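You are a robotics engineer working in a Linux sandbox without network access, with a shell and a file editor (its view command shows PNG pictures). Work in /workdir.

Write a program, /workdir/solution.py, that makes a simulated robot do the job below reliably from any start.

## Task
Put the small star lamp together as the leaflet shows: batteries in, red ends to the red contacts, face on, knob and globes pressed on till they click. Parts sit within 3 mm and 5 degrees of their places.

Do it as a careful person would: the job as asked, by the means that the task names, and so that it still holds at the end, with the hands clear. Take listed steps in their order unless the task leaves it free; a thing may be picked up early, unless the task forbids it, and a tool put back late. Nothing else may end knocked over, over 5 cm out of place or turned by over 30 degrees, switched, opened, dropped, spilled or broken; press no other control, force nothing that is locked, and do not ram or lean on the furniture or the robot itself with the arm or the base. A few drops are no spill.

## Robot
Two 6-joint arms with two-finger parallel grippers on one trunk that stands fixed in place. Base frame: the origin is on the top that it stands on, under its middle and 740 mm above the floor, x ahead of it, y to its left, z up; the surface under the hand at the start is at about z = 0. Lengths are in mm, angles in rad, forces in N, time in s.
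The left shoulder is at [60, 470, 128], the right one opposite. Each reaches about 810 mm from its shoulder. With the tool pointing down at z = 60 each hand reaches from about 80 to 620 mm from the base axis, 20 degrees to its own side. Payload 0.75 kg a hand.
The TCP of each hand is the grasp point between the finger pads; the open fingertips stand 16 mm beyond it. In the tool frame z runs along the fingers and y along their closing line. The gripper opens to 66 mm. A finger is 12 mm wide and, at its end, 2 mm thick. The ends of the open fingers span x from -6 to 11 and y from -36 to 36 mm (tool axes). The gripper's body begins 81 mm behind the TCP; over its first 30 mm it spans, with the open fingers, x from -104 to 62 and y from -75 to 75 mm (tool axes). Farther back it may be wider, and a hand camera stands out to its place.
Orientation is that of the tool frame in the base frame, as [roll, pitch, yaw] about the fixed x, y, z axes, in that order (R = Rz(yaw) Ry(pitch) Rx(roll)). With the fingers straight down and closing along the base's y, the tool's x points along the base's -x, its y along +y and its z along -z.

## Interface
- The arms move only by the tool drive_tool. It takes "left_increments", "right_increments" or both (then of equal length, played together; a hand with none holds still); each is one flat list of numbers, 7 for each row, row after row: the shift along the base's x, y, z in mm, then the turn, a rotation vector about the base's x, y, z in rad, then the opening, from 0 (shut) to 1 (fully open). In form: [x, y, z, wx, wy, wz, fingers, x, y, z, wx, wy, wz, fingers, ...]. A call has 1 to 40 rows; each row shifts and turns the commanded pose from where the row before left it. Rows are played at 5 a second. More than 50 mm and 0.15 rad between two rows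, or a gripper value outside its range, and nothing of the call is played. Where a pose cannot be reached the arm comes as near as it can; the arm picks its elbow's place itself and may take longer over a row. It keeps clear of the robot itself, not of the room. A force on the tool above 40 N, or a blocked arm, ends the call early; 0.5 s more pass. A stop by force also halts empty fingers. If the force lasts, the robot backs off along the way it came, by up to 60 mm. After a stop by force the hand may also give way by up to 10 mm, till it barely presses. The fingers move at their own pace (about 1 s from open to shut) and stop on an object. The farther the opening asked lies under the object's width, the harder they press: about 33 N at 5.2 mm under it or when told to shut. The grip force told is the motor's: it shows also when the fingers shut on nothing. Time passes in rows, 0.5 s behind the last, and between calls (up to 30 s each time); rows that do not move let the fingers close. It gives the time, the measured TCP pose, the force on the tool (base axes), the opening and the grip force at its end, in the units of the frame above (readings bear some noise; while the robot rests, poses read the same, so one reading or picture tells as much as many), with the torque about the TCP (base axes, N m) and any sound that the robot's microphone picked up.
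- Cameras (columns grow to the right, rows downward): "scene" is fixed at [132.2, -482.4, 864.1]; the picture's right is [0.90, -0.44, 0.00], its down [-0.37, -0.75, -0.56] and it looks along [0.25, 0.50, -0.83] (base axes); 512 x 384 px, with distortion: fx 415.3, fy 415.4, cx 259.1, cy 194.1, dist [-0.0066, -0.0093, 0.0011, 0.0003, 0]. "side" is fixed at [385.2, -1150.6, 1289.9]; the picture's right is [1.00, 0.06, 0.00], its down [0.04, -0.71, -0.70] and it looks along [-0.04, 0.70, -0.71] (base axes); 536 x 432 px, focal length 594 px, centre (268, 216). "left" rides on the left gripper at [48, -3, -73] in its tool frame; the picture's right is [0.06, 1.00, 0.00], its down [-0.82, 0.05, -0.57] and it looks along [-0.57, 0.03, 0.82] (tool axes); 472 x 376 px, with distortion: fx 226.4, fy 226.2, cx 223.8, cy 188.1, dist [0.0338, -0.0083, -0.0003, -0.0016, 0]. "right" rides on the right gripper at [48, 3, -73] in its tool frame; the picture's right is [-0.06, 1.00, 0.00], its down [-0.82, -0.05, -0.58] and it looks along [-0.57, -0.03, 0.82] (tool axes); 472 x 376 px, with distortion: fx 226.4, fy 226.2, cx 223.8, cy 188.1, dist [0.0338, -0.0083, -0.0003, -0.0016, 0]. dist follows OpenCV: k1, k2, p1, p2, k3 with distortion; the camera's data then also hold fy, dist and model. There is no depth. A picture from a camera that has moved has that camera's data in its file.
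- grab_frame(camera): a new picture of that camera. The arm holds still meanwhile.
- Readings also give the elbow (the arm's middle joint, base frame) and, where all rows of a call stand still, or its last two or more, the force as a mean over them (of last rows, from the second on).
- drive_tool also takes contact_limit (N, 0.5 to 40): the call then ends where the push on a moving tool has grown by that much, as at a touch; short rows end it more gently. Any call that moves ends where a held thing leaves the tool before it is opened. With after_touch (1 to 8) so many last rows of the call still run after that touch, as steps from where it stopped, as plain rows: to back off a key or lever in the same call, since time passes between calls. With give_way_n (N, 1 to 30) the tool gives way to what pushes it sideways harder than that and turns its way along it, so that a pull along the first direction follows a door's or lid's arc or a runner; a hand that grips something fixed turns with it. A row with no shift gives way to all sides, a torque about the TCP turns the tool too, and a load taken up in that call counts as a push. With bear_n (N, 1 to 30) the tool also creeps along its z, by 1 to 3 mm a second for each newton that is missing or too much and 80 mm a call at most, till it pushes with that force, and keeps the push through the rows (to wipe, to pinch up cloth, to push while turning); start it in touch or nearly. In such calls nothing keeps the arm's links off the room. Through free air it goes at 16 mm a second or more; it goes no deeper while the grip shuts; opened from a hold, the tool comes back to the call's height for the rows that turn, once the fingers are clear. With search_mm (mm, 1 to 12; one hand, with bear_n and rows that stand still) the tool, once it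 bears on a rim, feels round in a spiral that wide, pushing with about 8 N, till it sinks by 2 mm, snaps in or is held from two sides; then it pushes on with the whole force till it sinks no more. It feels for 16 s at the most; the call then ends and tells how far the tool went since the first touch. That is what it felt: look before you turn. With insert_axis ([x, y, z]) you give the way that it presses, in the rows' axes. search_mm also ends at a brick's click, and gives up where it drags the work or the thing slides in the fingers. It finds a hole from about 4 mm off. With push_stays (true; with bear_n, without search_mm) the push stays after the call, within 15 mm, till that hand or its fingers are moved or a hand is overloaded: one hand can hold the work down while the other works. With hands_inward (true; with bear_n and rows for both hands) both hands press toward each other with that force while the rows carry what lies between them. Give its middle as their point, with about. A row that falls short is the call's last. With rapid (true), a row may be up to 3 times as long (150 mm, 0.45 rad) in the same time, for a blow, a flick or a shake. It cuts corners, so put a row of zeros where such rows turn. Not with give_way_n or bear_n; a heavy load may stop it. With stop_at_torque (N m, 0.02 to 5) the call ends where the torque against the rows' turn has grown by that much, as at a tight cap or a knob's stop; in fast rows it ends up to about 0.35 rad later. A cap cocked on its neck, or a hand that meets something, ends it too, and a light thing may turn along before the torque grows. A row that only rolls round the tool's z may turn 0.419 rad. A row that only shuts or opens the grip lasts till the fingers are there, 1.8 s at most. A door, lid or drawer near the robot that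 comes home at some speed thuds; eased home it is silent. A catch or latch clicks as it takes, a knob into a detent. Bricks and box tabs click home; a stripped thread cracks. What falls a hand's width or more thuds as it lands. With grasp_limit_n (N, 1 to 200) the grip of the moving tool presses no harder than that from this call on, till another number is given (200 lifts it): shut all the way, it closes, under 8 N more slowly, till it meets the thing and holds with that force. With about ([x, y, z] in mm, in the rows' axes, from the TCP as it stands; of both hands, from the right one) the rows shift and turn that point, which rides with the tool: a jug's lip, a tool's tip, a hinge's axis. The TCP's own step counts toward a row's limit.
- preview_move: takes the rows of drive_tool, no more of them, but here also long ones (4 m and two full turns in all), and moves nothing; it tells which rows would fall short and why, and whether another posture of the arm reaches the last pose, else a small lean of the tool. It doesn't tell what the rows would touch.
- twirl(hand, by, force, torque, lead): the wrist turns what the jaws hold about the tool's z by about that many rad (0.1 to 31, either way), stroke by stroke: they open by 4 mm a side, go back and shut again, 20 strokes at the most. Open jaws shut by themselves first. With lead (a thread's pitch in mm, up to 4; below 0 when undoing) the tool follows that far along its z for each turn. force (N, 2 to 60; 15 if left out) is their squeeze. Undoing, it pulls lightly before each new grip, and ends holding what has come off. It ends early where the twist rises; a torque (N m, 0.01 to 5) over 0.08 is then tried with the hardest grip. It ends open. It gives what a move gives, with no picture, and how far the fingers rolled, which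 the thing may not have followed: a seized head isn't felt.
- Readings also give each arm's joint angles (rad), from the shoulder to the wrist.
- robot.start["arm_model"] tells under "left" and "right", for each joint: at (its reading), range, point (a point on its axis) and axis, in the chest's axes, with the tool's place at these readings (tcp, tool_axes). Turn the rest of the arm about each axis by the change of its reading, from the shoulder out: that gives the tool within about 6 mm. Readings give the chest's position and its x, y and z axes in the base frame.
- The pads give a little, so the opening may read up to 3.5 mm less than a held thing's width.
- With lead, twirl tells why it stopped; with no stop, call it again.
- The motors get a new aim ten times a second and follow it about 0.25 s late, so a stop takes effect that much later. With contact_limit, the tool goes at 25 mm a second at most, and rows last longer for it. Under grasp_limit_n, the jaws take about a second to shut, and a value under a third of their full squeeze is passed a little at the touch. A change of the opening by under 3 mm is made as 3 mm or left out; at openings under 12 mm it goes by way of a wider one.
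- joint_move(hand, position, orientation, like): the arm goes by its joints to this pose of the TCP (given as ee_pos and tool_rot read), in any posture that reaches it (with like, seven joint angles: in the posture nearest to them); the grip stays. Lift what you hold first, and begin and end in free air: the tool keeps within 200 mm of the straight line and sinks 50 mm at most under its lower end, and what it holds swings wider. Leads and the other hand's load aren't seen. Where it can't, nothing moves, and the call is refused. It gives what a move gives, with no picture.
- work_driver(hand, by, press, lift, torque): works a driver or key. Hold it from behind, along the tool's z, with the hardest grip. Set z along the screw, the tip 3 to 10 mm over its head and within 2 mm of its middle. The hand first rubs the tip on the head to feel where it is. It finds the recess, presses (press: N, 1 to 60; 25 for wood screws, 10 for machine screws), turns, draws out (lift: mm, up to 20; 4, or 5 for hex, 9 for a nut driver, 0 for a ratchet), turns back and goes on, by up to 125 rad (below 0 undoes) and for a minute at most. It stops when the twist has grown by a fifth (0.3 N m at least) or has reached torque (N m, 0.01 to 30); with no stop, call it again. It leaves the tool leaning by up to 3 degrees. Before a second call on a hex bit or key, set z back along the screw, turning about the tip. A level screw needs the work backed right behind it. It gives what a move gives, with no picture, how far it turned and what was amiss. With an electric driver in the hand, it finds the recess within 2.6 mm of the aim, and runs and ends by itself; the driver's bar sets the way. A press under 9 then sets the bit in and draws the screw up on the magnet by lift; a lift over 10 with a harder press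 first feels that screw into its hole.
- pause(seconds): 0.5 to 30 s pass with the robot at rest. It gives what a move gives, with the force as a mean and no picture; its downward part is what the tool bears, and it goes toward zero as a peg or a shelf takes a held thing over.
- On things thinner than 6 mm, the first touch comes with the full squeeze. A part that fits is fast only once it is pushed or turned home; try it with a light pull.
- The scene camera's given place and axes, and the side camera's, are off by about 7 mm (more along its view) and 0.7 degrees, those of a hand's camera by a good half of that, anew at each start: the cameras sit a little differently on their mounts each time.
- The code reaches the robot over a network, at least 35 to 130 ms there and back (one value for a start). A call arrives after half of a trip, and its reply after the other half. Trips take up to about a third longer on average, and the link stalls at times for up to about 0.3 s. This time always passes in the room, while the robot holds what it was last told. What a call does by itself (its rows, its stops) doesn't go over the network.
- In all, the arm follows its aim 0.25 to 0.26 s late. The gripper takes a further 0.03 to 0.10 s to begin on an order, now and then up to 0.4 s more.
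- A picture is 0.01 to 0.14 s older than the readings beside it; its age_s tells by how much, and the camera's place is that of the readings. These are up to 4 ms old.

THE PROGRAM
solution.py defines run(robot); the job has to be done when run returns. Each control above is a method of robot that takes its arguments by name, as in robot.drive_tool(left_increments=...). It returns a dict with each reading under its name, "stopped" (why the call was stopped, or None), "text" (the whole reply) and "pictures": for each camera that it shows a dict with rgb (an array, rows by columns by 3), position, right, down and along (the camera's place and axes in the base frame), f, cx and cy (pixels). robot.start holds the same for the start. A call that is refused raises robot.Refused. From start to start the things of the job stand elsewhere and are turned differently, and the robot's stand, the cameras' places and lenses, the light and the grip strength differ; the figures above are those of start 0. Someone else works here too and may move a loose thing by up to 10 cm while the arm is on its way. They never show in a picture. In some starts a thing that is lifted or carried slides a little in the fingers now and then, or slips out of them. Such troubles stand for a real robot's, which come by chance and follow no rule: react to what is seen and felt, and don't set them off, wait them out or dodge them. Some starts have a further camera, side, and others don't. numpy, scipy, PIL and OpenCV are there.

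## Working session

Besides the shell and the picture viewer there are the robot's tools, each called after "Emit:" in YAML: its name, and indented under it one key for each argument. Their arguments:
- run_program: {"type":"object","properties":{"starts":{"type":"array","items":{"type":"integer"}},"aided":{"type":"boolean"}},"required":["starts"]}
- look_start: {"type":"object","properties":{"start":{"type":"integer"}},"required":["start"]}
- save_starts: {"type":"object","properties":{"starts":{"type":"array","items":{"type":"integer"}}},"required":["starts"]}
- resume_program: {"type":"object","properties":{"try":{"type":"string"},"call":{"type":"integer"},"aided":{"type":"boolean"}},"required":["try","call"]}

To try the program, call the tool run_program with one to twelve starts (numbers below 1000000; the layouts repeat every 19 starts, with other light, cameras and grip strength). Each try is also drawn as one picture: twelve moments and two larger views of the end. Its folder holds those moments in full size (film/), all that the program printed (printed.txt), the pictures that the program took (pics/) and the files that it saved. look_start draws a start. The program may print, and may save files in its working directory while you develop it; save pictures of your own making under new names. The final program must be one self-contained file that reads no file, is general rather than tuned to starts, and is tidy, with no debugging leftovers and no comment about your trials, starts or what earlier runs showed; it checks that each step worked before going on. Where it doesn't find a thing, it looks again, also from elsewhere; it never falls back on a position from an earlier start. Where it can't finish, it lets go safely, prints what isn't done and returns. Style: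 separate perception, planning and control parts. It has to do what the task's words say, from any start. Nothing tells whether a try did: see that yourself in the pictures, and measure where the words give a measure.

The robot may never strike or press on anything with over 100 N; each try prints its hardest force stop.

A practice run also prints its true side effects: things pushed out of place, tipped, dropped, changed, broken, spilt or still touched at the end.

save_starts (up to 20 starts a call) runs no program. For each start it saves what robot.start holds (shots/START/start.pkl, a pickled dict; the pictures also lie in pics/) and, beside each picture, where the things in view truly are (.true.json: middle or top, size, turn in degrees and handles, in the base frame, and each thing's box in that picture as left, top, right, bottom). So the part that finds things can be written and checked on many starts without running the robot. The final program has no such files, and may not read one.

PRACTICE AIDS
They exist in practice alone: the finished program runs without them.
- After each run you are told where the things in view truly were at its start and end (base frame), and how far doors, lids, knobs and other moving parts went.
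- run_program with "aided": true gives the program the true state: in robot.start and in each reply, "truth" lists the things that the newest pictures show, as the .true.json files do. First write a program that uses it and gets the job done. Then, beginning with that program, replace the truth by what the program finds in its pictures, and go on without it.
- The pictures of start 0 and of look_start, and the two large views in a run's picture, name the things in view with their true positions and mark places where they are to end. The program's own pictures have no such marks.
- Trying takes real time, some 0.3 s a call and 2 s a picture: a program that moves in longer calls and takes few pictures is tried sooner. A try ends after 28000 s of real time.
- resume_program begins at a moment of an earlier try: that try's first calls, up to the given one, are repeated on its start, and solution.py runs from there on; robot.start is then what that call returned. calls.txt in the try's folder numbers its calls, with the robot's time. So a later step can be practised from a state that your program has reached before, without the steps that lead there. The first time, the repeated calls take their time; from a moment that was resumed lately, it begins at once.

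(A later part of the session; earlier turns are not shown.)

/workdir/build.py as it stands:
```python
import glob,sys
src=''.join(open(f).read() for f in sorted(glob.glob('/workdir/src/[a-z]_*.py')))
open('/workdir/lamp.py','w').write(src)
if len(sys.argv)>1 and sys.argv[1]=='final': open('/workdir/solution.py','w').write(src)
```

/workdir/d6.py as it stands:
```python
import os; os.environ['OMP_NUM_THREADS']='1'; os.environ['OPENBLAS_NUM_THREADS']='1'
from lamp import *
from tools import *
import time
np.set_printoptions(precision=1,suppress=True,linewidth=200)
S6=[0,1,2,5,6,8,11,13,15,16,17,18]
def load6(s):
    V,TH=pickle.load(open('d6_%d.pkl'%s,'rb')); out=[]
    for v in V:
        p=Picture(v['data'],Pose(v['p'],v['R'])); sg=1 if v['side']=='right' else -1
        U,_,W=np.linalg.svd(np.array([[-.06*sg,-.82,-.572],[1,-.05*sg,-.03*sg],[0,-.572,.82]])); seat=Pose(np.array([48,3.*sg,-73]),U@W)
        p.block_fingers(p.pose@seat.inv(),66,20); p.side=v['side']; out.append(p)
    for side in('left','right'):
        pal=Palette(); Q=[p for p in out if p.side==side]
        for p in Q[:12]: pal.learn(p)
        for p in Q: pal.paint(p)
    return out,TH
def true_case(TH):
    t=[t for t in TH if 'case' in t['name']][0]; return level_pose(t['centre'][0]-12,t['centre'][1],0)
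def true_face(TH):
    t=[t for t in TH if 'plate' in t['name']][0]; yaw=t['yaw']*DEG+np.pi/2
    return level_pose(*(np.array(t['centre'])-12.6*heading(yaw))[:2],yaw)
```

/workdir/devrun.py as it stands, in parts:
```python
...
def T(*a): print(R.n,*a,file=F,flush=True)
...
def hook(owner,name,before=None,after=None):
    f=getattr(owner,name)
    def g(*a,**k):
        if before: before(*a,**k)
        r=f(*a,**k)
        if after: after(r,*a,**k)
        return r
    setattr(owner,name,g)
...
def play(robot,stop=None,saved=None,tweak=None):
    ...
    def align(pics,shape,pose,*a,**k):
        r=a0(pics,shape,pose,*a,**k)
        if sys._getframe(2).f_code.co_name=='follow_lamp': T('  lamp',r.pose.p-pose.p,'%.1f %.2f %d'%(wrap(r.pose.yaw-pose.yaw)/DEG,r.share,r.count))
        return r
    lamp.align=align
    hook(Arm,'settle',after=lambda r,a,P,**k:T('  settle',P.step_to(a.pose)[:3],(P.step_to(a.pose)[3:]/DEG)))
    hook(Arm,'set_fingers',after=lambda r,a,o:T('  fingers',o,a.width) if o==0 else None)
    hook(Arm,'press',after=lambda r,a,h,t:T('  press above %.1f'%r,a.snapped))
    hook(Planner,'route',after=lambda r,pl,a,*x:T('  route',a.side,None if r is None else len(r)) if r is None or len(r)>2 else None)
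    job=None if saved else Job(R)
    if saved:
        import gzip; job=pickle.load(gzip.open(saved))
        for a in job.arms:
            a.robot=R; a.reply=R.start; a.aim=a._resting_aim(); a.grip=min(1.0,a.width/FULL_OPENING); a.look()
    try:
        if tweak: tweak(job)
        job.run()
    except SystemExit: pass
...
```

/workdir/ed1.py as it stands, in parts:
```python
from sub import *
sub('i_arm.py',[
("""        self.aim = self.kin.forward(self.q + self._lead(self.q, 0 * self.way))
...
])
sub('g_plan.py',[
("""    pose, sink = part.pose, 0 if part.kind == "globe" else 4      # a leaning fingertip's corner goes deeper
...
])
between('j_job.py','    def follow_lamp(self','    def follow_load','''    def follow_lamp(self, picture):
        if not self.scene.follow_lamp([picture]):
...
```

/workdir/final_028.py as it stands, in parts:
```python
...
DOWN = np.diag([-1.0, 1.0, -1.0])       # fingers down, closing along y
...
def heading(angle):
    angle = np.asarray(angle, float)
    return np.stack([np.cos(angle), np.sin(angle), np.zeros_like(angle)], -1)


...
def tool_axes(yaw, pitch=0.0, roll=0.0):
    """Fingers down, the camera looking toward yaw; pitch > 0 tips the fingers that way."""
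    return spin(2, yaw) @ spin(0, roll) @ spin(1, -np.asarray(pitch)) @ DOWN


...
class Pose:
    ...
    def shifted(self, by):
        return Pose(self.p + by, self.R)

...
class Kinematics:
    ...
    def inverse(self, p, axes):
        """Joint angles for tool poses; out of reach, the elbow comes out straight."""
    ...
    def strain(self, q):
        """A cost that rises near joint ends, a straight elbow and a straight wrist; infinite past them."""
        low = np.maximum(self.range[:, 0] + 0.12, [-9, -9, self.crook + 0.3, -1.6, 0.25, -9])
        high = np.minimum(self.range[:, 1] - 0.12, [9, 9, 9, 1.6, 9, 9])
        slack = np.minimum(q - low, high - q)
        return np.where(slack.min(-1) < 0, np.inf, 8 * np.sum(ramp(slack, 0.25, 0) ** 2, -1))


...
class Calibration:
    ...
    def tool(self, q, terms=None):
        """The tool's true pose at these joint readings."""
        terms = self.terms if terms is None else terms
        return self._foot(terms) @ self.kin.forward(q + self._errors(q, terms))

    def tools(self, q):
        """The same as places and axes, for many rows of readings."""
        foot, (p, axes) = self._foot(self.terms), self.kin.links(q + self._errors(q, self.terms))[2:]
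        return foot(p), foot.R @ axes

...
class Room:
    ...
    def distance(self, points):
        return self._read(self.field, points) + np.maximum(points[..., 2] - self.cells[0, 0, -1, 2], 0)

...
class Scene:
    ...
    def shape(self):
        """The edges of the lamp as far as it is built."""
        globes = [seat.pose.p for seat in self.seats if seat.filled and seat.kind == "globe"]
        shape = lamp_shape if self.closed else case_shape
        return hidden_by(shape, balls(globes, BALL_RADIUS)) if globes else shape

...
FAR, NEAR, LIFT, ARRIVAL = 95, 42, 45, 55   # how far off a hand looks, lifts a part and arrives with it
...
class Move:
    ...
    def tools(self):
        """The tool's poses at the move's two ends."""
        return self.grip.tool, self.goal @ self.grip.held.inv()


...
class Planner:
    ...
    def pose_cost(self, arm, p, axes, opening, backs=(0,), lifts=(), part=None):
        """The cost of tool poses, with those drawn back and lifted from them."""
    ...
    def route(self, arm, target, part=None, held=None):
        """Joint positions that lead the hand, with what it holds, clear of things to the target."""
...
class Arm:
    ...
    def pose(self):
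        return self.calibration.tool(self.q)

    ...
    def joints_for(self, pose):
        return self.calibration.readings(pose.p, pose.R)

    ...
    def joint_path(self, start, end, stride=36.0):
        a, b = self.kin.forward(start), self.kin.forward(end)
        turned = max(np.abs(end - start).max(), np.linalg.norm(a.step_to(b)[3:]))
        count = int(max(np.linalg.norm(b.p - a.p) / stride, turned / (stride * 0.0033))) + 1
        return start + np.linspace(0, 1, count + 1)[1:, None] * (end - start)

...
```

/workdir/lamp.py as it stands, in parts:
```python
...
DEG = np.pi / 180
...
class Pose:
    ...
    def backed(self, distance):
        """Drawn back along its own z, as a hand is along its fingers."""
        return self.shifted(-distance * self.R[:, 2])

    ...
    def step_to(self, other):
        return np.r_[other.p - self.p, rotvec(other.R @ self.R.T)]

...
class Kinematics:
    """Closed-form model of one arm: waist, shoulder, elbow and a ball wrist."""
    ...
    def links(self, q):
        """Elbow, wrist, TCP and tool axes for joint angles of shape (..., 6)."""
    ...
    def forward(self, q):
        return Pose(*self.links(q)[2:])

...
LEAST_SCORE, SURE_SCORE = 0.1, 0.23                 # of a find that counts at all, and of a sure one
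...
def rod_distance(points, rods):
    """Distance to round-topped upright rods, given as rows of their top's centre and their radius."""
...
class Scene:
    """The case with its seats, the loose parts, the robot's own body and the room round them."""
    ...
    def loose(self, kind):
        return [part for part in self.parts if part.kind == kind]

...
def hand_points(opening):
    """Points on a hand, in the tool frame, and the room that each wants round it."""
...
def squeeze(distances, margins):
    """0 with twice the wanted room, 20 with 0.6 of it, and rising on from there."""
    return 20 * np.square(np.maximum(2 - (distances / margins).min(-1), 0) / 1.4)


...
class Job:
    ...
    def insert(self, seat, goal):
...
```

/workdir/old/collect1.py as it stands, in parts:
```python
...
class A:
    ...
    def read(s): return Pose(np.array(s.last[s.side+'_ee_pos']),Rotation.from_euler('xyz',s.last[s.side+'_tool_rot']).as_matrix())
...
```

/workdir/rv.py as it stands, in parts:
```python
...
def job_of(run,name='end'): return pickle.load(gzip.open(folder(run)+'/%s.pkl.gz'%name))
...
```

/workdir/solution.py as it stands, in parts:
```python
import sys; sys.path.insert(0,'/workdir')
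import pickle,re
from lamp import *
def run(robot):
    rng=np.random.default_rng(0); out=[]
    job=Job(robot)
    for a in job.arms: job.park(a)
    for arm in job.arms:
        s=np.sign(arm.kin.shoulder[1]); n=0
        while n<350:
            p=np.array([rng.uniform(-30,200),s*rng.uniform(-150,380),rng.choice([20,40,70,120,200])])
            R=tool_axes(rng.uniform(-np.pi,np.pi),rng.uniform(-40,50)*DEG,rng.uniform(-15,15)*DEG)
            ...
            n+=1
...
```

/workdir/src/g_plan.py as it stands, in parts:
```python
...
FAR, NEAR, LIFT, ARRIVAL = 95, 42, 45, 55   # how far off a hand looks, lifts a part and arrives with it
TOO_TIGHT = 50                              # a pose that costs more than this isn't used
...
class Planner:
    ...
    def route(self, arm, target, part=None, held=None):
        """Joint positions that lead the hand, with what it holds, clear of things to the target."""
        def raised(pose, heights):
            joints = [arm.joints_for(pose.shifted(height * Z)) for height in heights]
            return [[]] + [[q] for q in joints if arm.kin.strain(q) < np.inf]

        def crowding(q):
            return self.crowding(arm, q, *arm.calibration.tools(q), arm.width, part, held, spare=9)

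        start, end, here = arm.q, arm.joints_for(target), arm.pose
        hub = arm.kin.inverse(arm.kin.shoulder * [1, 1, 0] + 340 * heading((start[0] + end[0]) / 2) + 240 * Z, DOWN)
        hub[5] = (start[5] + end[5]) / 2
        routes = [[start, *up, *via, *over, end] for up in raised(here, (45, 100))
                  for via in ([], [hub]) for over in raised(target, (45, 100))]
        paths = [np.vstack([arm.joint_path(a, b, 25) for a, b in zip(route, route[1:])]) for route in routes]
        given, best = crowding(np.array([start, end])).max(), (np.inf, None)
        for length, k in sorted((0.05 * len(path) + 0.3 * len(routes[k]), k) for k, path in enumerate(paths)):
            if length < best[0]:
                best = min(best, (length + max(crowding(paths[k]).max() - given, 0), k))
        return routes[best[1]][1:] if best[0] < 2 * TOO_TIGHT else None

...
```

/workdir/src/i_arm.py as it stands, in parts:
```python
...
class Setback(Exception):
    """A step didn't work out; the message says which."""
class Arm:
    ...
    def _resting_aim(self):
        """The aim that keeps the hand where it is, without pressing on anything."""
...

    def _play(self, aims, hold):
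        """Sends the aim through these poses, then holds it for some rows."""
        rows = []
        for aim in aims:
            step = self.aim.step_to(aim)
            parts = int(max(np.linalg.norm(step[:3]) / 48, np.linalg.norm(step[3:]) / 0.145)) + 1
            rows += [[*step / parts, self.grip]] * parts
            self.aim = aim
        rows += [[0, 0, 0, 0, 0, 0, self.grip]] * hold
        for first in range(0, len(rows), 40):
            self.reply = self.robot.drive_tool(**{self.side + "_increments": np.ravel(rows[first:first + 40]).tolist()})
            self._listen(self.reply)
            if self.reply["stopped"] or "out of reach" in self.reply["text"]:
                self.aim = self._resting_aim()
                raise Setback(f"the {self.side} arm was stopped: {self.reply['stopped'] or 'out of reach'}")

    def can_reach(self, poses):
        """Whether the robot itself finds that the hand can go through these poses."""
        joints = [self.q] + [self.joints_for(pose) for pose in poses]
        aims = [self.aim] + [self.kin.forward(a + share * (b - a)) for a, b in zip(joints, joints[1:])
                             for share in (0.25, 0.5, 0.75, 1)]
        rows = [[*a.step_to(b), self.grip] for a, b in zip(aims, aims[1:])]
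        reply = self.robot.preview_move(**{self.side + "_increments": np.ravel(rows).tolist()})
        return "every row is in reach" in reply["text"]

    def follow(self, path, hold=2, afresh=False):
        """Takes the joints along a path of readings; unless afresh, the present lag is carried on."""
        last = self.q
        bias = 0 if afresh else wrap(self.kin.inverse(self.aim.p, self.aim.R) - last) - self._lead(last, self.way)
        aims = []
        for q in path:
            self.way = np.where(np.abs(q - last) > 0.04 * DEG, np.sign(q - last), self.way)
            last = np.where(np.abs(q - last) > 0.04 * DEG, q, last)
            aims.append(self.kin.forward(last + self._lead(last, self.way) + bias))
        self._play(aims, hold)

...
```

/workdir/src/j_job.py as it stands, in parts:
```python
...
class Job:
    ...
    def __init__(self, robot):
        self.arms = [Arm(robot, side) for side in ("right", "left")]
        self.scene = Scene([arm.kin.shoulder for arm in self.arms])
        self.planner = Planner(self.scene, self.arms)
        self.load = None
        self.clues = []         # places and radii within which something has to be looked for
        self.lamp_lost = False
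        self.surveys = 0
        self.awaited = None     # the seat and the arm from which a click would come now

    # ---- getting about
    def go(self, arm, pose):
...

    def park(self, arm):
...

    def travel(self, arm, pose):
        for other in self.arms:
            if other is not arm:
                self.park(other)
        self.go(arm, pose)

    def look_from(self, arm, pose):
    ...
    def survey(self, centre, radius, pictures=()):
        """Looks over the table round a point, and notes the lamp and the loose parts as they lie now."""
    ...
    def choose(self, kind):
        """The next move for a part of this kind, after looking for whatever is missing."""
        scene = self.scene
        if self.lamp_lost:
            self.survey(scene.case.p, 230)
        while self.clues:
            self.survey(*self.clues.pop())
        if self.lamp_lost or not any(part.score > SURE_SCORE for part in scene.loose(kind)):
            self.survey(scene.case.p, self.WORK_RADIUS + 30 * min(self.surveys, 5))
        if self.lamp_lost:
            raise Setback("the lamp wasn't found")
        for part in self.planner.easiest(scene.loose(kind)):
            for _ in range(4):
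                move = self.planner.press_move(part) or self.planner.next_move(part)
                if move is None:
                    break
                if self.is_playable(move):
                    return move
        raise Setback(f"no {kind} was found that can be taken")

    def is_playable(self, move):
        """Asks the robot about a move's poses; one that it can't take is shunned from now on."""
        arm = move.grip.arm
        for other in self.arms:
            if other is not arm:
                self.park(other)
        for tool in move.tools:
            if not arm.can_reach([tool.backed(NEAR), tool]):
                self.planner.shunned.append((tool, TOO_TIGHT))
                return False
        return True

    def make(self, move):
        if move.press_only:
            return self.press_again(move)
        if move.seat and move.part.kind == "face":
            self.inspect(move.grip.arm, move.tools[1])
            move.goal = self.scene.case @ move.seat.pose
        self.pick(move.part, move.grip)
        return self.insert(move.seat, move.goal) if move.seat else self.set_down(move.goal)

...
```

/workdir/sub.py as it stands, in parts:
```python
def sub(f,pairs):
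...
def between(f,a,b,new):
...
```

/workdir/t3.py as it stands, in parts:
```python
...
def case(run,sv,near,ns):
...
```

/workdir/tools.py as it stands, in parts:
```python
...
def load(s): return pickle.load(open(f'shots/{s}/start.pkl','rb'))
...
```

```bash
cd /workdir && cat > p1.py <<'E'
import pickle,re,collections
from lamp import *
np.set_printoptions(precision=0,suppress=True,linewidth=200)
out,model,chest=pickle.load(open('runs/030_start0/probe.pkl','rb'))
K={s:Kinematics(model[s],np.array(chest)) for s in model if s in('left','right')}
sc=Scene([k.shoulder for k in K.values()])
why=collections.Counter(); B=[]; OK=[]
for side,qs,grip,text in out:
    m=re.search(r'\(row (\d+): ([^;]*);',text)
    why[m.group(2) if m else text[:40]]+=1
    if m and 'body' in m.group(2): k=int(m.group(1))-1; B.append((side,qs[k],grip)); OK+= [(side,q,grip) for q in qs[max(0,k-6):k]]
    elif not m: OK+=[(side,q,grip) for q in qs[-6:]]
print(why)
def info(side,q,grip):
    e,w,t,R=K[side].links(q); pts,mar=hand_points(66*grip); P=t+pts@R.T
    d=np.array([rod_distance(P,sc.body[i:i+1]) for i in range(len(sc.body))]); i,j=np.unravel_index(d.argmin(),d.shape)
    fa=w+(e-w)*np.linspace(0,1,8)[:,None]; df=rod_distance(fa,sc.body[:3]).min()
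    c=squeeze(rod_distance(P,sc.body),mar+1)+squeeze(rod_distance(w+(e-w)*np.array([0,.3])[:,None],sc.body)-30,12)
    return d.min(),i,pts[j],P[j],df,w,c,q
if __name__=='__main__':
    for b in sorted([info(*b) for b in B],key=lambda r:-r[0])[::5]: print('d%.0f rod%d'%b[:2],b[2],b[3],'fore %.0f'%b[4],b[5],'c%.0f'%b[6],b[7]/DEG)
    print(np.percentile([info(*o)[0] for o in OK],[0,1,5,10,25]))
E
python3 p1.py
```

```text
Counter({'every row is in reach': 528, "the arm would meet the robot's body": 172})
d27 rod3 [-2. 16. 16.] [135. 377.  64.] fore 263 [162. 236. 227.] c0 [ -66.   -4.  138.   12.   86. -157.]
d11 rod3 [ 35.  75. -81.] [ 51. 368. 123.] fore 248 [-15. 272. 209.] c18 [-111.   -9.  147.    2.   60.  -49.]
d5 rod3 [-35.  75. -81.] [ 37. 376. 135.] fore 257 [-10. 281. 234.] c29 [-110.  -16.  147.   11.   61. -127.]
d2 rod3 [ 62. -20. -68.] [ 21. 388. 165.] fore 263 [ -5. 287. 268.] c35 [-110.  -23.  145.    4.   78.    1.]
d-0 rod3 [ 35. -75. -81.] [ 38. 383. 159.] fore 272 [-39. 294. 244.] c42 [-119.  -17.  146.   20.   71.   47.]
d-2 rod5 [-35.  75. -81.] [  56. -384.  164.] fore 264 [  46. -284.  268.] c47 [  94.  -24.  146.   11.   69. -135.]
d-4 rod2 [  62.   45. -130.] [ 14. -14. 200.] fore -8 [ -9. -58. 291.] c207 [-97.  39.  58.  34.  68. -67.]
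d-5 rod3 [ 21. -60. -44.] [ 46. 384. 140.] fore 269 [ 12. 293. 277.] c62 [-105.  -26.  145.   20.   81.   21.]
d-7 rod2 [  35.   75. -130.] [ 14.  -9. 182.] fore -8 [-12. -68. 269.] c296 [-98.  42.  56.  16.  67. -71.]
d-8 rod1 [  62.   45. -130.] [ 22.  19. 127.] fore -10 [  4. -13. 223.] c356 [ 97.  28.  89. -32.  92. 129.]
d-10 rod5 [  0. -75. -81.] [  71. -389.  141.] fore 328 [ 136. -325.  248.] c70 [ 62. -26. 152.  31.  67.  51.]
d-11 rod2 [-70.   0. -81.] [  4.  12. 197.] fore 34 [ 57.  -6. 323.] c103 [-90.  25.  75.  -0.  67. 131.]
d-13 rod2 [ -70.  -55. -130.] [  7.  -8. 218.] fore 88 [112.   1. 260.] c218 [  84.   28.   83.   15.   81. -139.]
d-14 rod0 [ 14.  46. -10.] [ 30. -29.  51.] fore 106 [  65. -112.  225.] c260 [ 89.  12. 116.  10.  41.  82.]
d-14 rod2 [-35.  75. -81.] [ -3.  -9. 144.] fore 72 [ 86. -43. 253.] c87 [ 87.  20.  96.   6.  46. -33.]
d-16 rod1 [-104.   40. -130.] [ 10. -15. 129.] fore 23 [ 45.  48. 239.] c110 [ 92.  38.  69. -32.  68. -99.]
d-16 rod1 [-104.    0.  -81.] [  9. -24. 115.] fore 76 [ 31. -96. 254.] c94 [ 94.  12. 110. -23.  65. -26.]
d-16 rod2 [ 21.  60. -44.] [  3.   7. 140.] fore 49 [ 74. -42. 284.] c127 [-88.  34.  67. -10. 115. 151.]
d-17 rod2 [-104.   20.  -81.] [  2.   7. 158.] fore 13 [ 29.  22. 314.] c219 [-94.  20.  84.  33.  76.  86.]
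d-18 rod3 [ -35.  -75. -130.] [ 65. 397. 149.] fore 326 [ 88. 338. 238.] c100 [-78. -32. 158.  22.  45.  78.]
d-19 rod1 [ 21.  60. -44.] [ 19. -14. 100.] fore 40 [ 64. -48. 259.] c160 [ -90.   37.   67.    2.   75. -124.]
d-19 rod1 [ 35.  75. -81.] [ 2. 22. 74.] fore 20 [ 43.  12. 212.] c189 [ 92.  33.  83. -22.  58.  34.]
d-21 rod1 [-104.    0.  -81.] [ 17.  13. 111.] fore 89 [ 67.  91. 238.] c114 [-89.  14. 110.  -2.  63.  29.]
d-21 rod1 [ 21. -60. -44.] [ 21.   0. 101.] fore 73 [ 63.  74. 246.] c162 [-90.  16. 105.  11.  37. -38.]
d-22 rod1 [ 35. -75. -81.] [ 17.  -3. 120.] fore 61 [  4. -85. 238.] c120 [  98.   15.  108.  -19.   60. -112.]
d-23 rod1 [ 62. -45. -81.] [-3. 19. 96.] fore 35 [ 55.  21. 225.] c150 [ 91.  34.  80.  -8.  75. 142.]
d-23 rod1 [-70.  28. -81.] [-12.  14. 113.] fore 12 [ 30. -20. 243.] c250 [ 94.  25.  91. -12.  66. -31.]
d-25 rod1 [-70.  28. -81.] [ -8.  -6. 123.] fore 49 [  2. -73. 246.] c134 [ 98.  17. 104.   1.  63.  22.]
d-27 rod1 [-23.  60. -44.] [ 14.  -3. 112.] fore 1 [ 20.  33. 277.] c319 [ 95.  33.  71. -19.  85. -29.]
d-29 rod1 [-104.  -40.  -81.] [-1. 13. 78.] fore 72 [-15.  95. 218.] c149 [-101.   17.  110.   10.   68.  -31.]
d-30 rod1 [-35. -38. -81.] [  5.  10. 110.] fore 26 [ 33. -38. 227.] c213 [  94.   24.   97.  -21.   30. -138.]
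d-33 rod1 [ 62. -22. -81.] [  6.  -7. 106.] fore 29 [ 51. -28. 232.] c200 [-91.  34.  77.  -4.  53. -13.]
d-37 rod1 [ 62.  20. -68.] [ -3.   5. 108.] fore 15 [ 36.  14. 250.] c328 [93. 31. 80. -8. 84. 99.]
d-45 rod5 [ 35.  75. -81.] [  85. -431.  147.] fore 439 [ 193. -422.  243.] c243 [ 20. -31. 156.  30.  73. -99.]
d-63 rod5 [  62.   45. -130.] [  67. -456.  164.] fore 422 [ 115. -431.  253.] c373 [ 35. -57. 164.  28.  62. -68.]
[-62. -36. -18. -10.   9.]
```

```bash
cd /workdir && cp final_028.py solution.py && cat > p2.py <<'E'
import sys,time
from rv import *
def hubs_old(pl,arm,start,end):
    hub = arm.kin.inverse(arm.kin.shoulder * [1, 1, 0] + 340 * heading((start[0] + end[0]) / 2) + 240 * Z, DOWN); hub[5]=(start[5]+end[5])/2
    return [[hub]]
def mk(arm,waist,r,roll,z=240):
    h=arm.kin.inverse(arm.kin.shoulder * [1, 1, 0] + r * heading(waist) + z * Z, DOWN); h[5]=roll; return h
def hubs_a(pl,arm,start,end):
    s=-np.sign(arm.kin.shoulder[1]); m=(start+end)/2
    return [[mk(arm,m[0],340,m[5])],[mk(arm,s*0.9,400,m[5])]]
def hubs_b(pl,arm,start,end):
    s=-np.sign(arm.kin.shoulder[1]); m=(start+end)/2
    return [[mk(arm,w,340,r)] for w in (m[0],s*0.8) for r in (start[5],m[5],end[5])]
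def hubs_c(pl,arm,start,end):
    # swing forward first, keeping the other joints; then change the rest; swing back
    s=-np.sign(arm.kin.shoulder[1]); m=(start+end)/2
    return hubs_a(pl,arm,start,end)+[[mk(arm,s*0.9,400,start[5]),mk(arm,s*0.9,400,end[5])]]
def best(pl,arm,start,target,hubs):
    def raised(pose, heights):
        joints = [arm.joints_for(pose.shifted(height * Z)) for height in heights]
        return [[]] + [[q] for q in joints if arm.kin.strain(q) < np.inf]
    crowding=lambda q: pl.crowding(arm, q, *arm.calibration.tools(q), 30, None, None, spare=9)
    end=arm.joints_for(target); here=arm.calibration.tool(start)
    routes = [[start, *up, *via, *over, end] for up in raised(here, (45, 100)) for via in [[]]+hubs(pl,arm,start,end) for over in raised(target, (45, 100))]
    paths = [np.vstack([arm.joint_path(a, b, 25) for a, b in zip(route, route[1:])]) for route in routes]
    given, b = crowding(np.array([start, end])).max(), (np.inf, None,0,0)
    for length, k in sorted((0.05 * len(path) + 0.3 * len(routes[k]), k) for k, path in enumerate(paths)):
        if length < b[0]:
            c=max(crowding(paths[k]).max() - given, 0); b = min(b, (length + c, k,c,c+given))
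    q=paths[b[1]]; p,R=arm.calibration.tools(q); P=p[:,None]+hand_points(30)[0]@np.swapaxes(R,-1,-2)
    return b[2],rod_distance(P,pl.scene.body).min(),pl.scene.room.distance(P).min()
rng=np.random.default_rng(0); res=[]
for run in ('029_start111','029_start110','027_start104'):
    job=job_of(run,'survey1'); pl=job.planner
    for arm in job.arms:
        s=np.sign(arm.kin.shoulder[1]); poses=[]
        while len(poses)<50:
            p=np.array([rng.uniform(10,330),s*rng.uniform(-150,300),15]); R=tool_axes(rng.uniform(-np.pi,np.pi),rng.choice([0,0,-28,28,42])*DEG)
            if pl.pose_cost(arm,p[None],R[None],42,(0,22,55,FAR),(LIFT,))[0]<15: poses.append(Pose(p+45*Z,R))
        for a,b in zip(poses[::2],poses[1::2]):
            res.append([best(pl,arm,arm.joints_for(a),b,h) for h in (hubs_old,hubs_a,hubs_b,hubs_c)])
A=np.array(res); np.set_printoptions(precision=0,suppress=True)
for k in range(A.shape[1]): print(np.percentile(A[:,k,0],[50,80,90,95,98,100]),np.percentile(A[:,k,1],[0,2,5,10]),np.percentile(A[:,k,2],[0,2,5,10]))
E
time python3 p2.py
```

```text
Still running in the background as job /tmp/bash_jobs.1000/711d8aaa29e8 (pid 8171).
```

```bash
cd /workdir && kill -- -$(cat /tmp/bash_jobs.1000/711d8aaa29e8/pid); sed -i 's/rng.uniform(-150,300),15\]/rng.uniform(-150,300),32]/' p2.py; time timeout 400 python3 p2.py
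```

```text
[ 0.  0.  1. 13. 28. 57.] [-9.  7. 19. 24.] [ 4. 23. 29. 37.]
[ 0.  0.  0.  0.  1. 36.] [ 3. 18. 25. 31.] [ 4. 23. 29. 39.]
[0. 0. 0. 0. 0. 4.] [11. 19. 29. 33.] [ 4. 23. 29. 38.]
[ 0.  0.  0.  0.  1. 27.] [ 9. 19. 25. 32.] [ 4. 23. 29. 39.]
real	0m34.038s
user	0m33.369s
sys	0m0.122s
```

```bash
cd /workdir && python3 - <<'E'
from sub import *
sub('g_plan.py',[('''        hub = arm.kin.inverse(arm.kin.shoulder * [1, 1, 0] + 340 * heading((start[0] + end[0]) / 2) + 240 * Z, DOWN)
        hub[5] = (start[5] + end[5]) / 2
        routes = [[start, *up, *via, *over, end] for up in raised(here, (45, 100))
                  for via in ([], [hub]) for over in raised(target, (45, 100))]
''','''        middle, foot = (start + end) / 2, arm.kin.shoulder * [1, 1, 0]
        hubs = [[np.r_[arm.kin.inverse(foot + 340 * heading(waist) + 240 * Z, DOWN)[:5], q[5]]]
                for waist in (middle[0], -0.8 * np.sign(foot[1])) for q in (middle, start, end)]
        routes = [[start, *up, *via, *over, end] for up, via, over
                  in itertools.product(raised(here, (45, 100)), [[]] + hubs, raised(target, (45, 100)))]
'''),('''if best[0] < 2 * TOO_TIGHT else None''','''if best[0] < TOO_TIGHT + 10 else None''')])
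between('i_arm.py','    def can_reach(','    def follow(','''    def can_follow(self, route):
        """Whether the robot itself finds that the joints can go through these positions."""
        joints = [self.q] + route
        aims = [self.aim] + [self.kin.forward(a + share * (b - a)) for a, b in zip(joints, joints[1:])
                             for share in np.arange(1, 7) / 6]
        rows = [[*a.step_to(b), self.grip] for a, b in zip(aims, aims[1:])]
        return "every row is in reach" in self._send(self.robot.preview_move, rows)["text"]

''')
sub('i_arm.py',[('''            self.reply = self.robot.drive_tool(**{self.side + "_increments": np.ravel(rows[first:first + 40]).tolist()})
''','''            self.reply = self._send(self.robot.drive_tool, rows[first:first + 40])
'''),('''    def _play(self, aims, hold):''','''    def _send(self, control, rows):
        try:
            return control(**{self.side + "_increments": np.ravel(rows).tolist()})
        except self.robot.Refused as refusal:
            self.aim = self._resting_aim()
            raise Setback(f"the {self.side} arm refused a move: {refusal}") from refusal

    def _play(self, aims, hold):''')])
between('j_job.py','    def is_playable(','    def make(','''    def is_playable(self, move):
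        """Asks the robot about a move's poses; one that it can't get to from its parking place is shunned."""
        def gets_to(tool):
            route = self.planner.route(arm, tool.backed(NEAR))
            return route is not None and arm.can_follow(route + [arm.joints_for(tool)])

        arm = move.grip.arm
        self.make_room_for(arm)
        for tool in move.tools:
            if not gets_to(tool):
                self.park(arm)
                if not gets_to(tool):
                    self.planner.shunned.append((tool, TOO_TIGHT))
                    return False
        return True

''')
sub('j_job.py',[('''    def travel(self, arm, pose):
        for other in self.arms:
            if other is not arm:
                self.park(other)
        self.go(arm, pose)
''','''    def make_room_for(self, arm):
        for other in self.arms:
            if other is not arm:
                self.park(other)

    def travel(self, arm, pose):
        self.make_room_for(arm)
        self.go(arm, pose)
'''),('''        if self.lamp_lost or not any(part.score > SURE_SCORE for part in scene.loose(kind)):
            self.survey(scene.case.p, self.WORK_RADIUS + 30 * min(self.surveys, 5))
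''','''        if self.lamp_lost or self.stumped or not any(part.score > SURE_SCORE for part in scene.loose(kind)):
            self.survey(scene.case.p, self.WORK_RADIUS + 30 * min(self.surveys, 5))
            self.stumped = False
'''),('''        raise Setback(f"no {kind} was found that can be taken")
''','''        self.stumped = True
        raise Setback(f"no {kind} was found that can be taken")
'''),('''        self.lamp_lost = False
        self.surveys = 0
''','''        self.lamp_lost = False
        self.stumped = False    # whether no move was found among the parts as they are noted
        self.surveys = 0
''')])
E
cat sub.py; python3 build.py; sed -n '/def can_follow/,/def follow/p' src/i_arm.py; sed -n '/def route/,/def _free/p' src/g_plan.py; grep -n can_reach src/*.py devrun.py
```

```text
def sub(f,pairs):
    f='/workdir/src/'+f; s=open(f).read()
    for a,b in pairs:
        assert s.count(a)==1,(f,a[:60],s.count(a)); s=s.replace(a,b)
    open(f,'w').write(s)
def between(f,a,b,new):
    f='/workdir/src/'+f; s=open(f).read(); i=s.index(a); j=s.index(b,i) if b else len(s); open(f,'w').write(s[:i]+new+s[j:])
    def can_follow(self, route):
        """Whether the robot itself finds that the joints can go through these positions."""
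        joints = [self.q] + route
        aims = [self.aim] + [self.kin.forward(a + share * (b - a)) for a, b in zip(joints, joints[1:])
                             for share in np.arange(1, 7) / 6]
        rows = [[*a.step_to(b), self.grip] for a, b in zip(aims, aims[1:])]
        return "every row is in reach" in self._send(self.robot.preview_move, rows)["text"]

    def follow(self, path, hold=2, afresh=False):
    def route(self, arm, target, part=None, held=None):
        """Joint positions that lead the hand, with what it holds, clear of things to the target."""
        def raised(pose, heights):
            joints = [arm.joints_for(pose.shifted(height * Z)) for height in heights]
            return [[]] + [[q] for q in joints if arm.kin.strain(q) < np.inf]

        def crowding(q):
            return self.crowding(arm, q, *arm.calibration.tools(q), arm.width, part, held, spare=9)

        start, end, here = arm.q, arm.joints_for(target), arm.pose
        middle, foot = (start + end) / 2, arm.kin.shoulder * [1, 1, 0]
        hubs = [[np.r_[arm.kin.inverse(foot + 340 * heading(waist) + 240 * Z, DOWN)[:5], q[5]]]
                for waist in (middle[0], -0.8 * np.sign(foot[1])) for q in (middle, start, end)]
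        routes = [[start, *up, *via, *over, end] for up, via, over
                  in itertools.product(raised(here, (45, 100)), [[]] + hubs, raised(target, (45, 100)))]
        paths = [np.vstack([arm.joint_path(a, b, 25) for a, b in zip(route, route[1:])]) for route in routes]
        given, best = crowding(np.array([start, end])).max(), (np.inf, None)
        for length, k in sorted((0.05 * len(path) + 0.3 * len(routes[k]), k) for k, path in enumerate(paths)):
            if length < best[0]:
                best = min(best, (length + max(crowding(paths[k]).max() - given, 0), k))
        return routes[best[1]][1:] if best[0] < TOO_TIGHT + 10 else None

    def _free_poses(self, arm, poses):
```

```bash
cd /workdir && python3 - <<'E'
s=open('devrun.py').read()
s=s.replace("""if r is None or len(r)>2 else None)""","""if r is None or len(r)>2 else None)
    hook(Job,'is_playable',after=lambda r,j,m:None if r else T('  UNPLAYABLE',m.grip.arm.side,[t.p for t in m.tools]))""")
open('devrun.py','w').write(s)
E
cat > dev.py <<'E'
import sys; sys.path.insert(0,'/workdir')
import devrun
def run(robot): devrun.play(robot)
E
cp dev.py solution.py
```

```text
(no output)
```

Emit:
run_program:
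  starts: [129,130,123,115,116,117,118]

```text
start 129: the program ran to its end; ended at 986 s after 636 calls; force stops 0; side effects: none; picture: runs/031_start129/film.png
truly, at the start (base frame, mm): star face plate middle [268.0, 314.0, 10.0], turned 0.0 degrees; battery middle [212.0, -148.0, 7.0], turned -177.0 degrees; battery middle [564.0, -258.0, 7.0], turned 170.0 degrees; lamp globe middle [309.0, -239.0, 13.0], turned -23.0 degrees; lamp globe middle [104.0, -204.0, 13.0], turned -17.0 degrees; lamp globe middle [293.0, -169.0, 17.0], turned 111.0 degrees; lamp globe middle [249.0, -245.0, 13.0], turned 15.0 degrees; lamp globe middle [517.0, -170.0, 13.0], turned 87.0 degrees; lamp globe middle [31.0, -207.0, 13.0], turned -14.0 degrees; dimmer knob middle [138.0, -131.0, 7.0], turned 155.0 degrees; star lamp case middle [315.0, 20.0, 29.0], turned -90.0 degrees; cinnamon tin middle [308.0, -335.0, 43.0], turned -124.0 degrees; poppy seeds tin middle [388.0, -335.0, 43.0], turned -107.0 degrees; cloves tin middle [228.0, -335.0, 43.0], turned -56.0 degrees; mace tin middle [308.0, -415.0, 43.0], turned -90.0 degrees; thyme tin middle [388.0, -415.0, 43.0], turned -73.0 degrees
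truly, at the end (base frame, mm): star face plate middle [315.0, 16.0, 40.0], turned -89.0 degrees; battery middle [280.0, 16.0, 17.0], turned -89.0 degrees; battery middle [322.0, 17.0, 18.0], turned -90.0 degrees; lamp globe middle [377.0, 18.0, 68.0], turned 78.0 degrees; lamp globe middle [301.0, 16.0, 68.0], turned -102.0 degrees; lamp globe middle [327.0, -55.0, 68.0], turned 113.0 degrees; lamp globe middle [323.0, 89.0, 68.0], turned 76.0 degrees; lamp globe middle [239.0, 59.0, 68.0], turned -162.0 degrees; lamp globe middle [241.0, -30.0, 68.0], turned -28.0 degrees; dimmer knob middle [258.0, 15.0, 45.0], turned 155.0 degrees; mace tin middle [308.0, -415.0, 43.0], turned -90.0 degrees; thyme tin middle [388.0, -415.0, 43.0], turned -73.0 degrees; cinnamon tin middle [308.0, -335.0, 43.0], turned -124.0 degrees; paprika tin middle [228.0, -415.0, 43.0], turned -107.0 degrees; poppy seeds tin middle [388.0, -335.0, 43.0], turned -107.0 degrees; salt mill head middle [323.0, 505.0, 20.0], turned 90.0 degrees
636 the lamp is together
calls 636 pics 152 cpu 122 real 763 MB 417

start 130: the program ran to its end; ended at 1364 s after 788 calls; force stops 0; side effects: none; picture: runs/031_start130/film.png
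truly, at the start (base frame, mm): star face plate middle [348.0, 402.0, 10.0], turned -54.0 degrees; battery middle [130.0, -62.0, 7.0], turned -110.0 degrees; battery middle [281.0, -153.0, 7.0], turned -64.0 degrees; lamp globe middle [333.0, -128.0, 13.0], turned 37.0 degrees; lamp globe middle [41.0, -149.0, 13.0], turned 79.0 degrees; lamp globe middle [549.0, -100.0, 13.0], turned 55.0 degrees; lamp globe middle [253.0, -68.0, 13.0], turned 138.0 degrees; lamp globe middle [126.0, -126.0, 13.0], turned 120.0 degrees; lamp globe middle [336.0, -49.0, 13.0], turned -39.0 degrees; dimmer knob middle [404.0, -34.0, 7.0], turned -146.0 degrees; cinnamon tin middle [308.0, -235.0, 43.0], turned -124.0 degrees; poppy seeds tin middle [388.0, -235.0, 43.0], turned -107.0 degrees; star lamp case middle [315.0, 120.0, 29.0], turned -90.0 degrees; cloves tin middle [228.0, -235.0, 43.0], turned -56.0 degrees; battery card middle [426.0, -105.0, 6.0], turned -90.0 degrees; mace tin middle [308.0, -315.0, 43.0], turned -90.0 degrees
truly, at the end (base frame, mm): star face plate middle [315.0, 119.0, 40.0], turned -90.0 degrees; battery middle [323.0, 120.0, 17.0], turned -90.0 degrees; battery middle [281.0, 120.0, 17.0], turned -90.0 degrees; lamp globe middle [302.0, 120.0, 68.0], turned 74.0 degrees; lamp globe middle [240.0, 164.0, 68.0], turned 74.0 degrees; lamp globe middle [378.0, 120.0, 68.0], turned 46.0 degrees; lamp globe middle [241.0, 75.0, 68.0], turned 119.0 degrees; lamp globe middle [325.0, 192.0, 68.0], turned 79.0 degrees; lamp globe middle [326.0, 48.0, 68.0], turned 76.0 degrees; dimmer knob middle [259.0, 120.0, 45.0], turned 63.0 degrees; short divider middle [395.0, -464.0, 27.0], turned -90.0 degrees; mace tin middle [308.0, -315.0, 43.0], turned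 -90.0 degrees; short divider middle [433.0, -464.0, 27.0], turned -90.0 degrees; thyme tin middle [388.0, -315.0, 43.0], turned -73.0 degrees; paprika tin middle [228.0, -315.0, 43.0], turned -107.0 degrees; spice drawer box middle [268.0, -564.0, 29.0], turned -90.0 degrees
334 a globe wouldn't go on
407 a globe doesn't lie as it did
788 the lamp is together
calls 788 pics 183 cpu 143 real 954 MB 416

start 123: the program ran to its end; ended at 1362 s after 827 calls; force stops 0; side effects: none; picture: runs/031_start123/film.png
truly, at the start (base frame, mm): star face plate middle [280.0, 347.0, 10.0], turned -180.0 degrees; battery middle [254.0, -86.0, 7.0], turned -5.0 degrees; battery middle [455.0, -73.0, 7.0], turned 90.0 degrees; lamp globe middle [133.0, -95.0, 13.0], turned 157.0 degrees; lamp globe middle [102.0, -231.0, 13.0], turned -167.0 degrees; lamp globe middle [212.0, -192.0, 13.0], turned 19.0 degrees; lamp globe middle [75.0, -99.0, 13.0], turned -71.0 degrees; lamp globe middle [459.0, -274.0, 13.0], turned -29.0 degrees; lamp globe middle [342.0, -182.0, 13.0], turned -22.0 degrees; dimmer knob middle [494.0, -80.0, 7.0], turned -25.0 degrees; star lamp case middle [315.0, 70.0, 29.0], turned -90.0 degrees; cinnamon tin middle [308.0, -285.0, 43.0], turned -124.0 degrees; poppy seeds tin middle [388.0, -285.0, 43.0], turned -107.0 degrees; battery card middle [426.0, -155.0, 6.0], turned -90.0 degrees; cloves tin middle [228.0, -285.0, 43.0], turned -56.0 degrees; mace tin middle [308.0, -365.0, 43.0], turned -90.0 degrees
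truly, at the end (base frame, mm): star face plate middle [316.0, 67.0, 40.0], turned -89.0 degrees; battery middle [324.0, 68.0, 17.0], turned -89.0 degrees; battery middle [282.0, 67.0, 17.0], turned -90.0 degrees; lamp globe middle [241.0, 111.0, 68.0], turned -28.0 degrees; lamp globe middle [303.0, 67.0, 68.0], turned -29.0 degrees; lamp globe middle [328.0, -5.0, 68.0], turned 104.0 degrees; lamp globe middle [325.0, 140.0, 68.0], turned -132.0 degrees; lamp globe middle [242.0, 22.0, 68.0], turned 85.0 degrees; lamp globe middle [379.0, 68.0, 68.0], turned -89.0 degrees; dimmer knob middle [260.0, 67.0, 45.0], turned 5.0 degrees; mace tin middle [308.0, -365.0, 43.0], turned -90.0 degrees; thyme tin middle [388.0, -365.0, 43.0], turned -73.0 degrees; paprika tin middle [228.0, -365.0, 43.0], turned -107.0 degrees; short divider middle [395.0, -514.0, 27.0], turned -90.0 degrees; cinnamon tin middle [308.0, -285.0, 43.0], turned -124.0 degrees; short divider middle [433.0, -514.0, 27.0], turned -90.0 degrees
105 a battery doesn't lie as it did
724 a globe doesn't lie as it did
736 a globe doesn't lie as it did
827 the lamp is together
calls 827 pics 228 cpu 197 real 999 MB 413

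start 115: the program ran to its end; ended at 1129 s after 704 calls; force stops 0; side effects: none; picture: runs/031_start115/film.png
truly, at the start (base frame, mm): star face plate middle [318.0, 358.0, 10.0], turned 164.0 degrees; battery middle [576.0, -203.0, 7.0], turned -178.0 degrees; battery middle [358.0, -174.0, 7.0], turned -121.0 degrees; lamp globe middle [202.0, -109.0, 13.0], turned 17.0 degrees; lamp globe middle [301.0, -175.0, 13.0], turned -85.0 degrees; lamp globe middle [142.0, -120.0, 13.0], turned -149.0 degrees; lamp globe middle [132.0, -274.0, 13.0], turned -8.0 degrees; lamp globe middle [104.0, -216.0, 13.0], turned 167.0 degrees; lamp globe middle [566.0, -152.0, 13.0], turned -173.0 degrees; dimmer knob middle [326.0, -97.0, 7.0], turned 127.0 degrees; poppy seeds tin middle [388.0, -285.0, 43.0], turned -107.0 degrees; cinnamon tin middle [308.0, -285.0, 43.0], turned -124.0 degrees; star lamp case middle [315.0, 70.0, 29.0], turned -90.0 degrees; cloves tin middle [228.0, -285.0, 43.0], turned -56.0 degrees; thyme tin middle [388.0, -365.0, 43.0], turned -73.0 degrees; mace tin middle [308.0, -365.0, 43.0], turned -90.0 degrees
truly, at the end (base frame, mm): star face plate middle [316.0, 67.0, 40.0], turned -90.0 degrees; battery middle [282.0, 68.0, 17.0], turned -90.0 degrees; lamp globe middle [303.0, 68.0, 68.0], turned -16.0 degrees; lamp globe middle [242.0, 23.0, 68.0], turned -59.0 degrees; lamp globe middle [241.0, 112.0, 68.0], turned -135.0 degrees; lamp globe middle [326.0, 140.0, 68.0], turned -149.0 degrees; lamp globe middle [327.0, -4.0, 68.0], turned 88.0 degrees; lamp globe middle [379.0, 68.0, 68.0], turned -134.0 degrees; mace tin middle [308.0, -365.0, 43.0], turned -90.0 degrees; thyme tin middle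 [388.0, -365.0, 43.0], turned -73.0 degrees; paprika tin middle [228.0, -365.0, 43.0], turned -107.0 degrees; short divider middle [395.0, -514.0, 27.0], turned -90.0 degrees; cinnamon tin middle [308.0, -285.0, 43.0], turned -124.0 degrees; salt mill head middle [323.0, 555.0, 20.0], turned 90.0 degrees; short divider middle [433.0, -514.0, 27.0], turned -90.0 degrees; poppy seeds tin middle [388.0, -285.0, 43.0], turned -107.0 degrees
126 a battery doesn't lie as it did
704 the lamp is together
calls 704 pics 178 cpu 134 real 847 MB 412

start 116: the program ran to its end; ended at 1147 s after 684 calls; force stops 0; side effects: none; picture: runs/031_start116/film.png
truly, at the start (base frame, mm): star face plate middle [348.0, 253.0, 10.0], turned -54.0 degrees; battery middle [555.0, -253.0, 7.0], turned -38.0 degrees; battery middle [306.0, -208.0, 7.0], turned -144.0 degrees; lamp globe middle [272.0, -309.0, 13.0], turned -47.0 degrees; lamp globe middle [148.0, -227.0, 13.0], turned -96.0 degrees; lamp globe middle [89.0, -174.0, 13.0], turned -97.0 degrees; lamp globe middle [202.0, -277.0, 13.0], turned -101.0 degrees; lamp globe middle [528.0, -363.0, 13.0], turned 135.0 degrees; lamp globe middle [326.0, -279.0, 17.0], turned 116.0 degrees; dimmer knob middle [491.0, -188.0, 7.0], turned -62.0 degrees; cinnamon tin middle [308.0, -385.0, 43.0], turned -124.0 degrees; pepper mill barrel middle [358.0, 540.0, 46.0], turned 90.0 degrees; poppy seeds tin middle [388.0, -385.0, 43.0], turned -107.0 degrees; cloves tin middle [228.0, -385.0, 43.0], turned -56.0 degrees; salt mill head middle [323.0, 455.0, 20.0], turned 90.0 degrees; mace tin middle [308.0, -465.0, 43.0], turned -90.0 degrees
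truly, at the end (base frame, mm): star face plate middle [315.0, -34.0, 40.0], turned -89.0 degrees; battery middle [282.0, -34.0, 17.0], turned -88.0 degrees; battery middle [324.0, -34.0, 17.0], turned -89.0 degrees; lamp globe middle [325.0, 39.0, 68.0], turned 1.0 degrees; lamp globe middle [379.0, -33.0, 68.0], turned 62.0 degrees; lamp globe middle [303.0, -34.0, 68.0], turned 106.0 degrees; lamp globe middle [327.0, -106.0, 68.0], turned 42.0 degrees; lamp globe middle [242.0, -79.0, 68.0], turned 119.0 degrees; lamp globe middle [241.0, 10.0, 68.0], turned 102.0 degrees; dimmer knob middle [260.0, -34.0, 45.0], turned 148.0 degrees; mace tin middle [308.0, -465.0, 43.0], turned -90.0 degrees; cinnamon tin middle [308.0, -385.0, 43.0], turned -124.0 degrees; thyme tin middle [388.0, -465.0, 43.0], turned -73.0 degrees; poppy seeds tin middle [388.0, -385.0, 43.0], turned -107.0 degrees; salt mill head middle [323.0, 455.0, 20.0], turned 90.0 degrees; pepper mill barrel middle [358.0, 540.0, 46.0], turned 90.0 degrees
211 a face wouldn't go on
684 the lamp is together
calls 684 pics 183 cpu 141 real 889 MB 414

start 117: the program ran to its end; ended at 1083 s after 673 calls; force stops 0; side effects: none; picture: runs/031_start117/film.png
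truly, at the start (base frame, mm): star face plate middle [377.0, 347.0, 10.0], turned 92.0 degrees; battery middle [521.0, -112.0, 7.0], turned -48.0 degrees; battery middle [241.0, -149.0, 7.0], turned -33.0 degrees; lamp globe middle [95.0, -84.0, 13.0], turned 153.0 degrees; lamp globe middle [116.0, -155.0, 13.0], turned -123.0 degrees; lamp globe middle [315.0, -105.0, 13.0], turned 74.0 degrees; lamp globe middle [116.0, -241.0, 13.0], turned 162.0 degrees; lamp globe middle [312.0, -217.0, 13.0], turned 134.0 degrees; lamp globe middle [519.0, -186.0, 13.0], turned 24.0 degrees; dimmer knob middle [335.0, -152.0, 7.0], turned -5.0 degrees; cinnamon tin middle [308.0, -285.0, 43.0], turned -124.0 degrees; star lamp case middle [315.0, 70.0, 29.0], turned -90.0 degrees; cloves tin middle [228.0, -285.0, 43.0], turned -56.0 degrees; poppy seeds tin middle [388.0, -285.0, 43.0], turned -107.0 degrees; mace tin middle [308.0, -365.0, 43.0], turned -90.0 degrees; battery card middle [426.0, -155.0, 6.0], turned -90.0 degrees
truly, at the end (base frame, mm): star face plate middle [314.0, 71.0, 40.0], turned -91.0 degrees; battery middle [281.0, 71.0, 17.0], turned -89.0 degrees; lamp globe middle [302.0, 71.0, 68.0], turned -138.0 degrees; lamp globe middle [241.0, 116.0, 68.0], turned 163.0 degrees; lamp globe middle [326.0, 143.0, 68.0], turned -132.0 degrees; lamp globe middle [325.0, -2.0, 68.0], turned 73.0 degrees; lamp globe middle [240.0, 27.0, 68.0], turned 72.0 degrees; lamp globe middle [378.0, 70.0, 68.0], turned -123.0 degrees; dimmer knob middle [259.0, 71.0, 45.0], turned -5.0 degrees; mace tin middle [308.0, -365.0, 43.0], turned -90.0 degrees; thyme tin middle [388.0, -365.0, 43.0], turned -73.0 degrees; paprika tin middle [228.0, -365.0, 43.0],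 turned -107.0 degrees; short divider middle [395.0, -514.0, 27.0], turned -90.0 degrees; cinnamon tin middle [308.0, -285.0, 43.0], turned -124.0 degrees; short divider middle [433.0, -514.0, 27.0], turned -90.0 degrees; salt mill head middle [323.0, 555.0, 20.0], turned 90.0 degrees
673 the lamp is together
calls 673 pics 157 cpu 122 real 800 MB 412

start 118: the program ran to its end; ended at 1046 s after 653 calls; force stops 0; side effects: none; picture: runs/031_start118/film.png
truly, at the start (base frame, mm): star face plate middle [303.0, 268.0, 10.0], turned -177.0 degrees; battery middle [254.0, -263.0, 7.0], turned 175.0 degrees; battery middle [274.0, -213.0, 7.0], turned 8.0 degrees; lamp globe middle [130.0, -188.0, 13.0], turned -94.0 degrees; lamp globe middle [196.0, -259.0, 13.0], turned 175.0 degrees; lamp globe middle [319.0, -311.0, 13.0], turned -67.0 degrees; lamp globe middle [469.0, -185.0, 13.0], turned -20.0 degrees; lamp globe middle [100.0, -263.0, 13.0], turned -134.0 degrees; lamp globe middle [344.0, -227.0, 13.0], turned -180.0 degrees; dimmer knob middle [548.0, -249.0, 7.0], turned -72.0 degrees; star lamp case middle [315.0, -30.0, 29.0], turned -90.0 degrees; cinnamon tin middle [308.0, -385.0, 43.0], turned -124.0 degrees; poppy seeds tin middle [388.0, -385.0, 43.0], turned -107.0 degrees; cloves tin middle [228.0, -385.0, 43.0], turned -56.0 degrees; mace tin middle [308.0, -465.0, 43.0], turned -90.0 degrees; thyme tin middle [388.0, -465.0, 43.0], turned -73.0 degrees
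truly, at the end (base frame, mm): star face plate middle [315.0, -37.0, 40.0], turned -93.0 degrees; battery middle [281.0, -35.0, 17.0], turned -92.0 degrees; battery middle [323.0, -37.0, 17.0], turned -92.0 degrees; lamp globe middle [302.0, -36.0, 68.0], turned 83.0 degrees; lamp globe middle [323.0, -109.0, 68.0], turned 74.0 degrees; lamp globe middle [239.0, -79.0, 68.0], turned 87.0 degrees; lamp globe middle [378.0, -39.0, 68.0], turned 87.0 degrees; lamp globe middle [243.0, 11.0, 68.0], turned 117.0 degrees; lamp globe middle [328.0, 35.0, 68.0], turned -120.0 degrees; dimmer knob middle [259.0, -35.0, 45.0], turned 76.0 degrees; mace tin middle [308.0, -465.0, 43.0], turned -90.0 degrees; cinnamon tin middle [308.0, -385.0, 43.0], turned -124.0 degrees; thyme tin middle [388.0, -465.0, 43.0], turned -73.0 degrees; poppy seeds tin middle [388.0, -385.0, 43.0], turned -107.0 degrees; salt mill head middle [323.0, 455.0, 20.0], turned 90.0 degrees; paprika tin middle [228.0, -465.0, 43.0], turned -107.0 degrees
653 the lamp is together
calls 653 pics 152 cpu 116 real 779 MB 414
```

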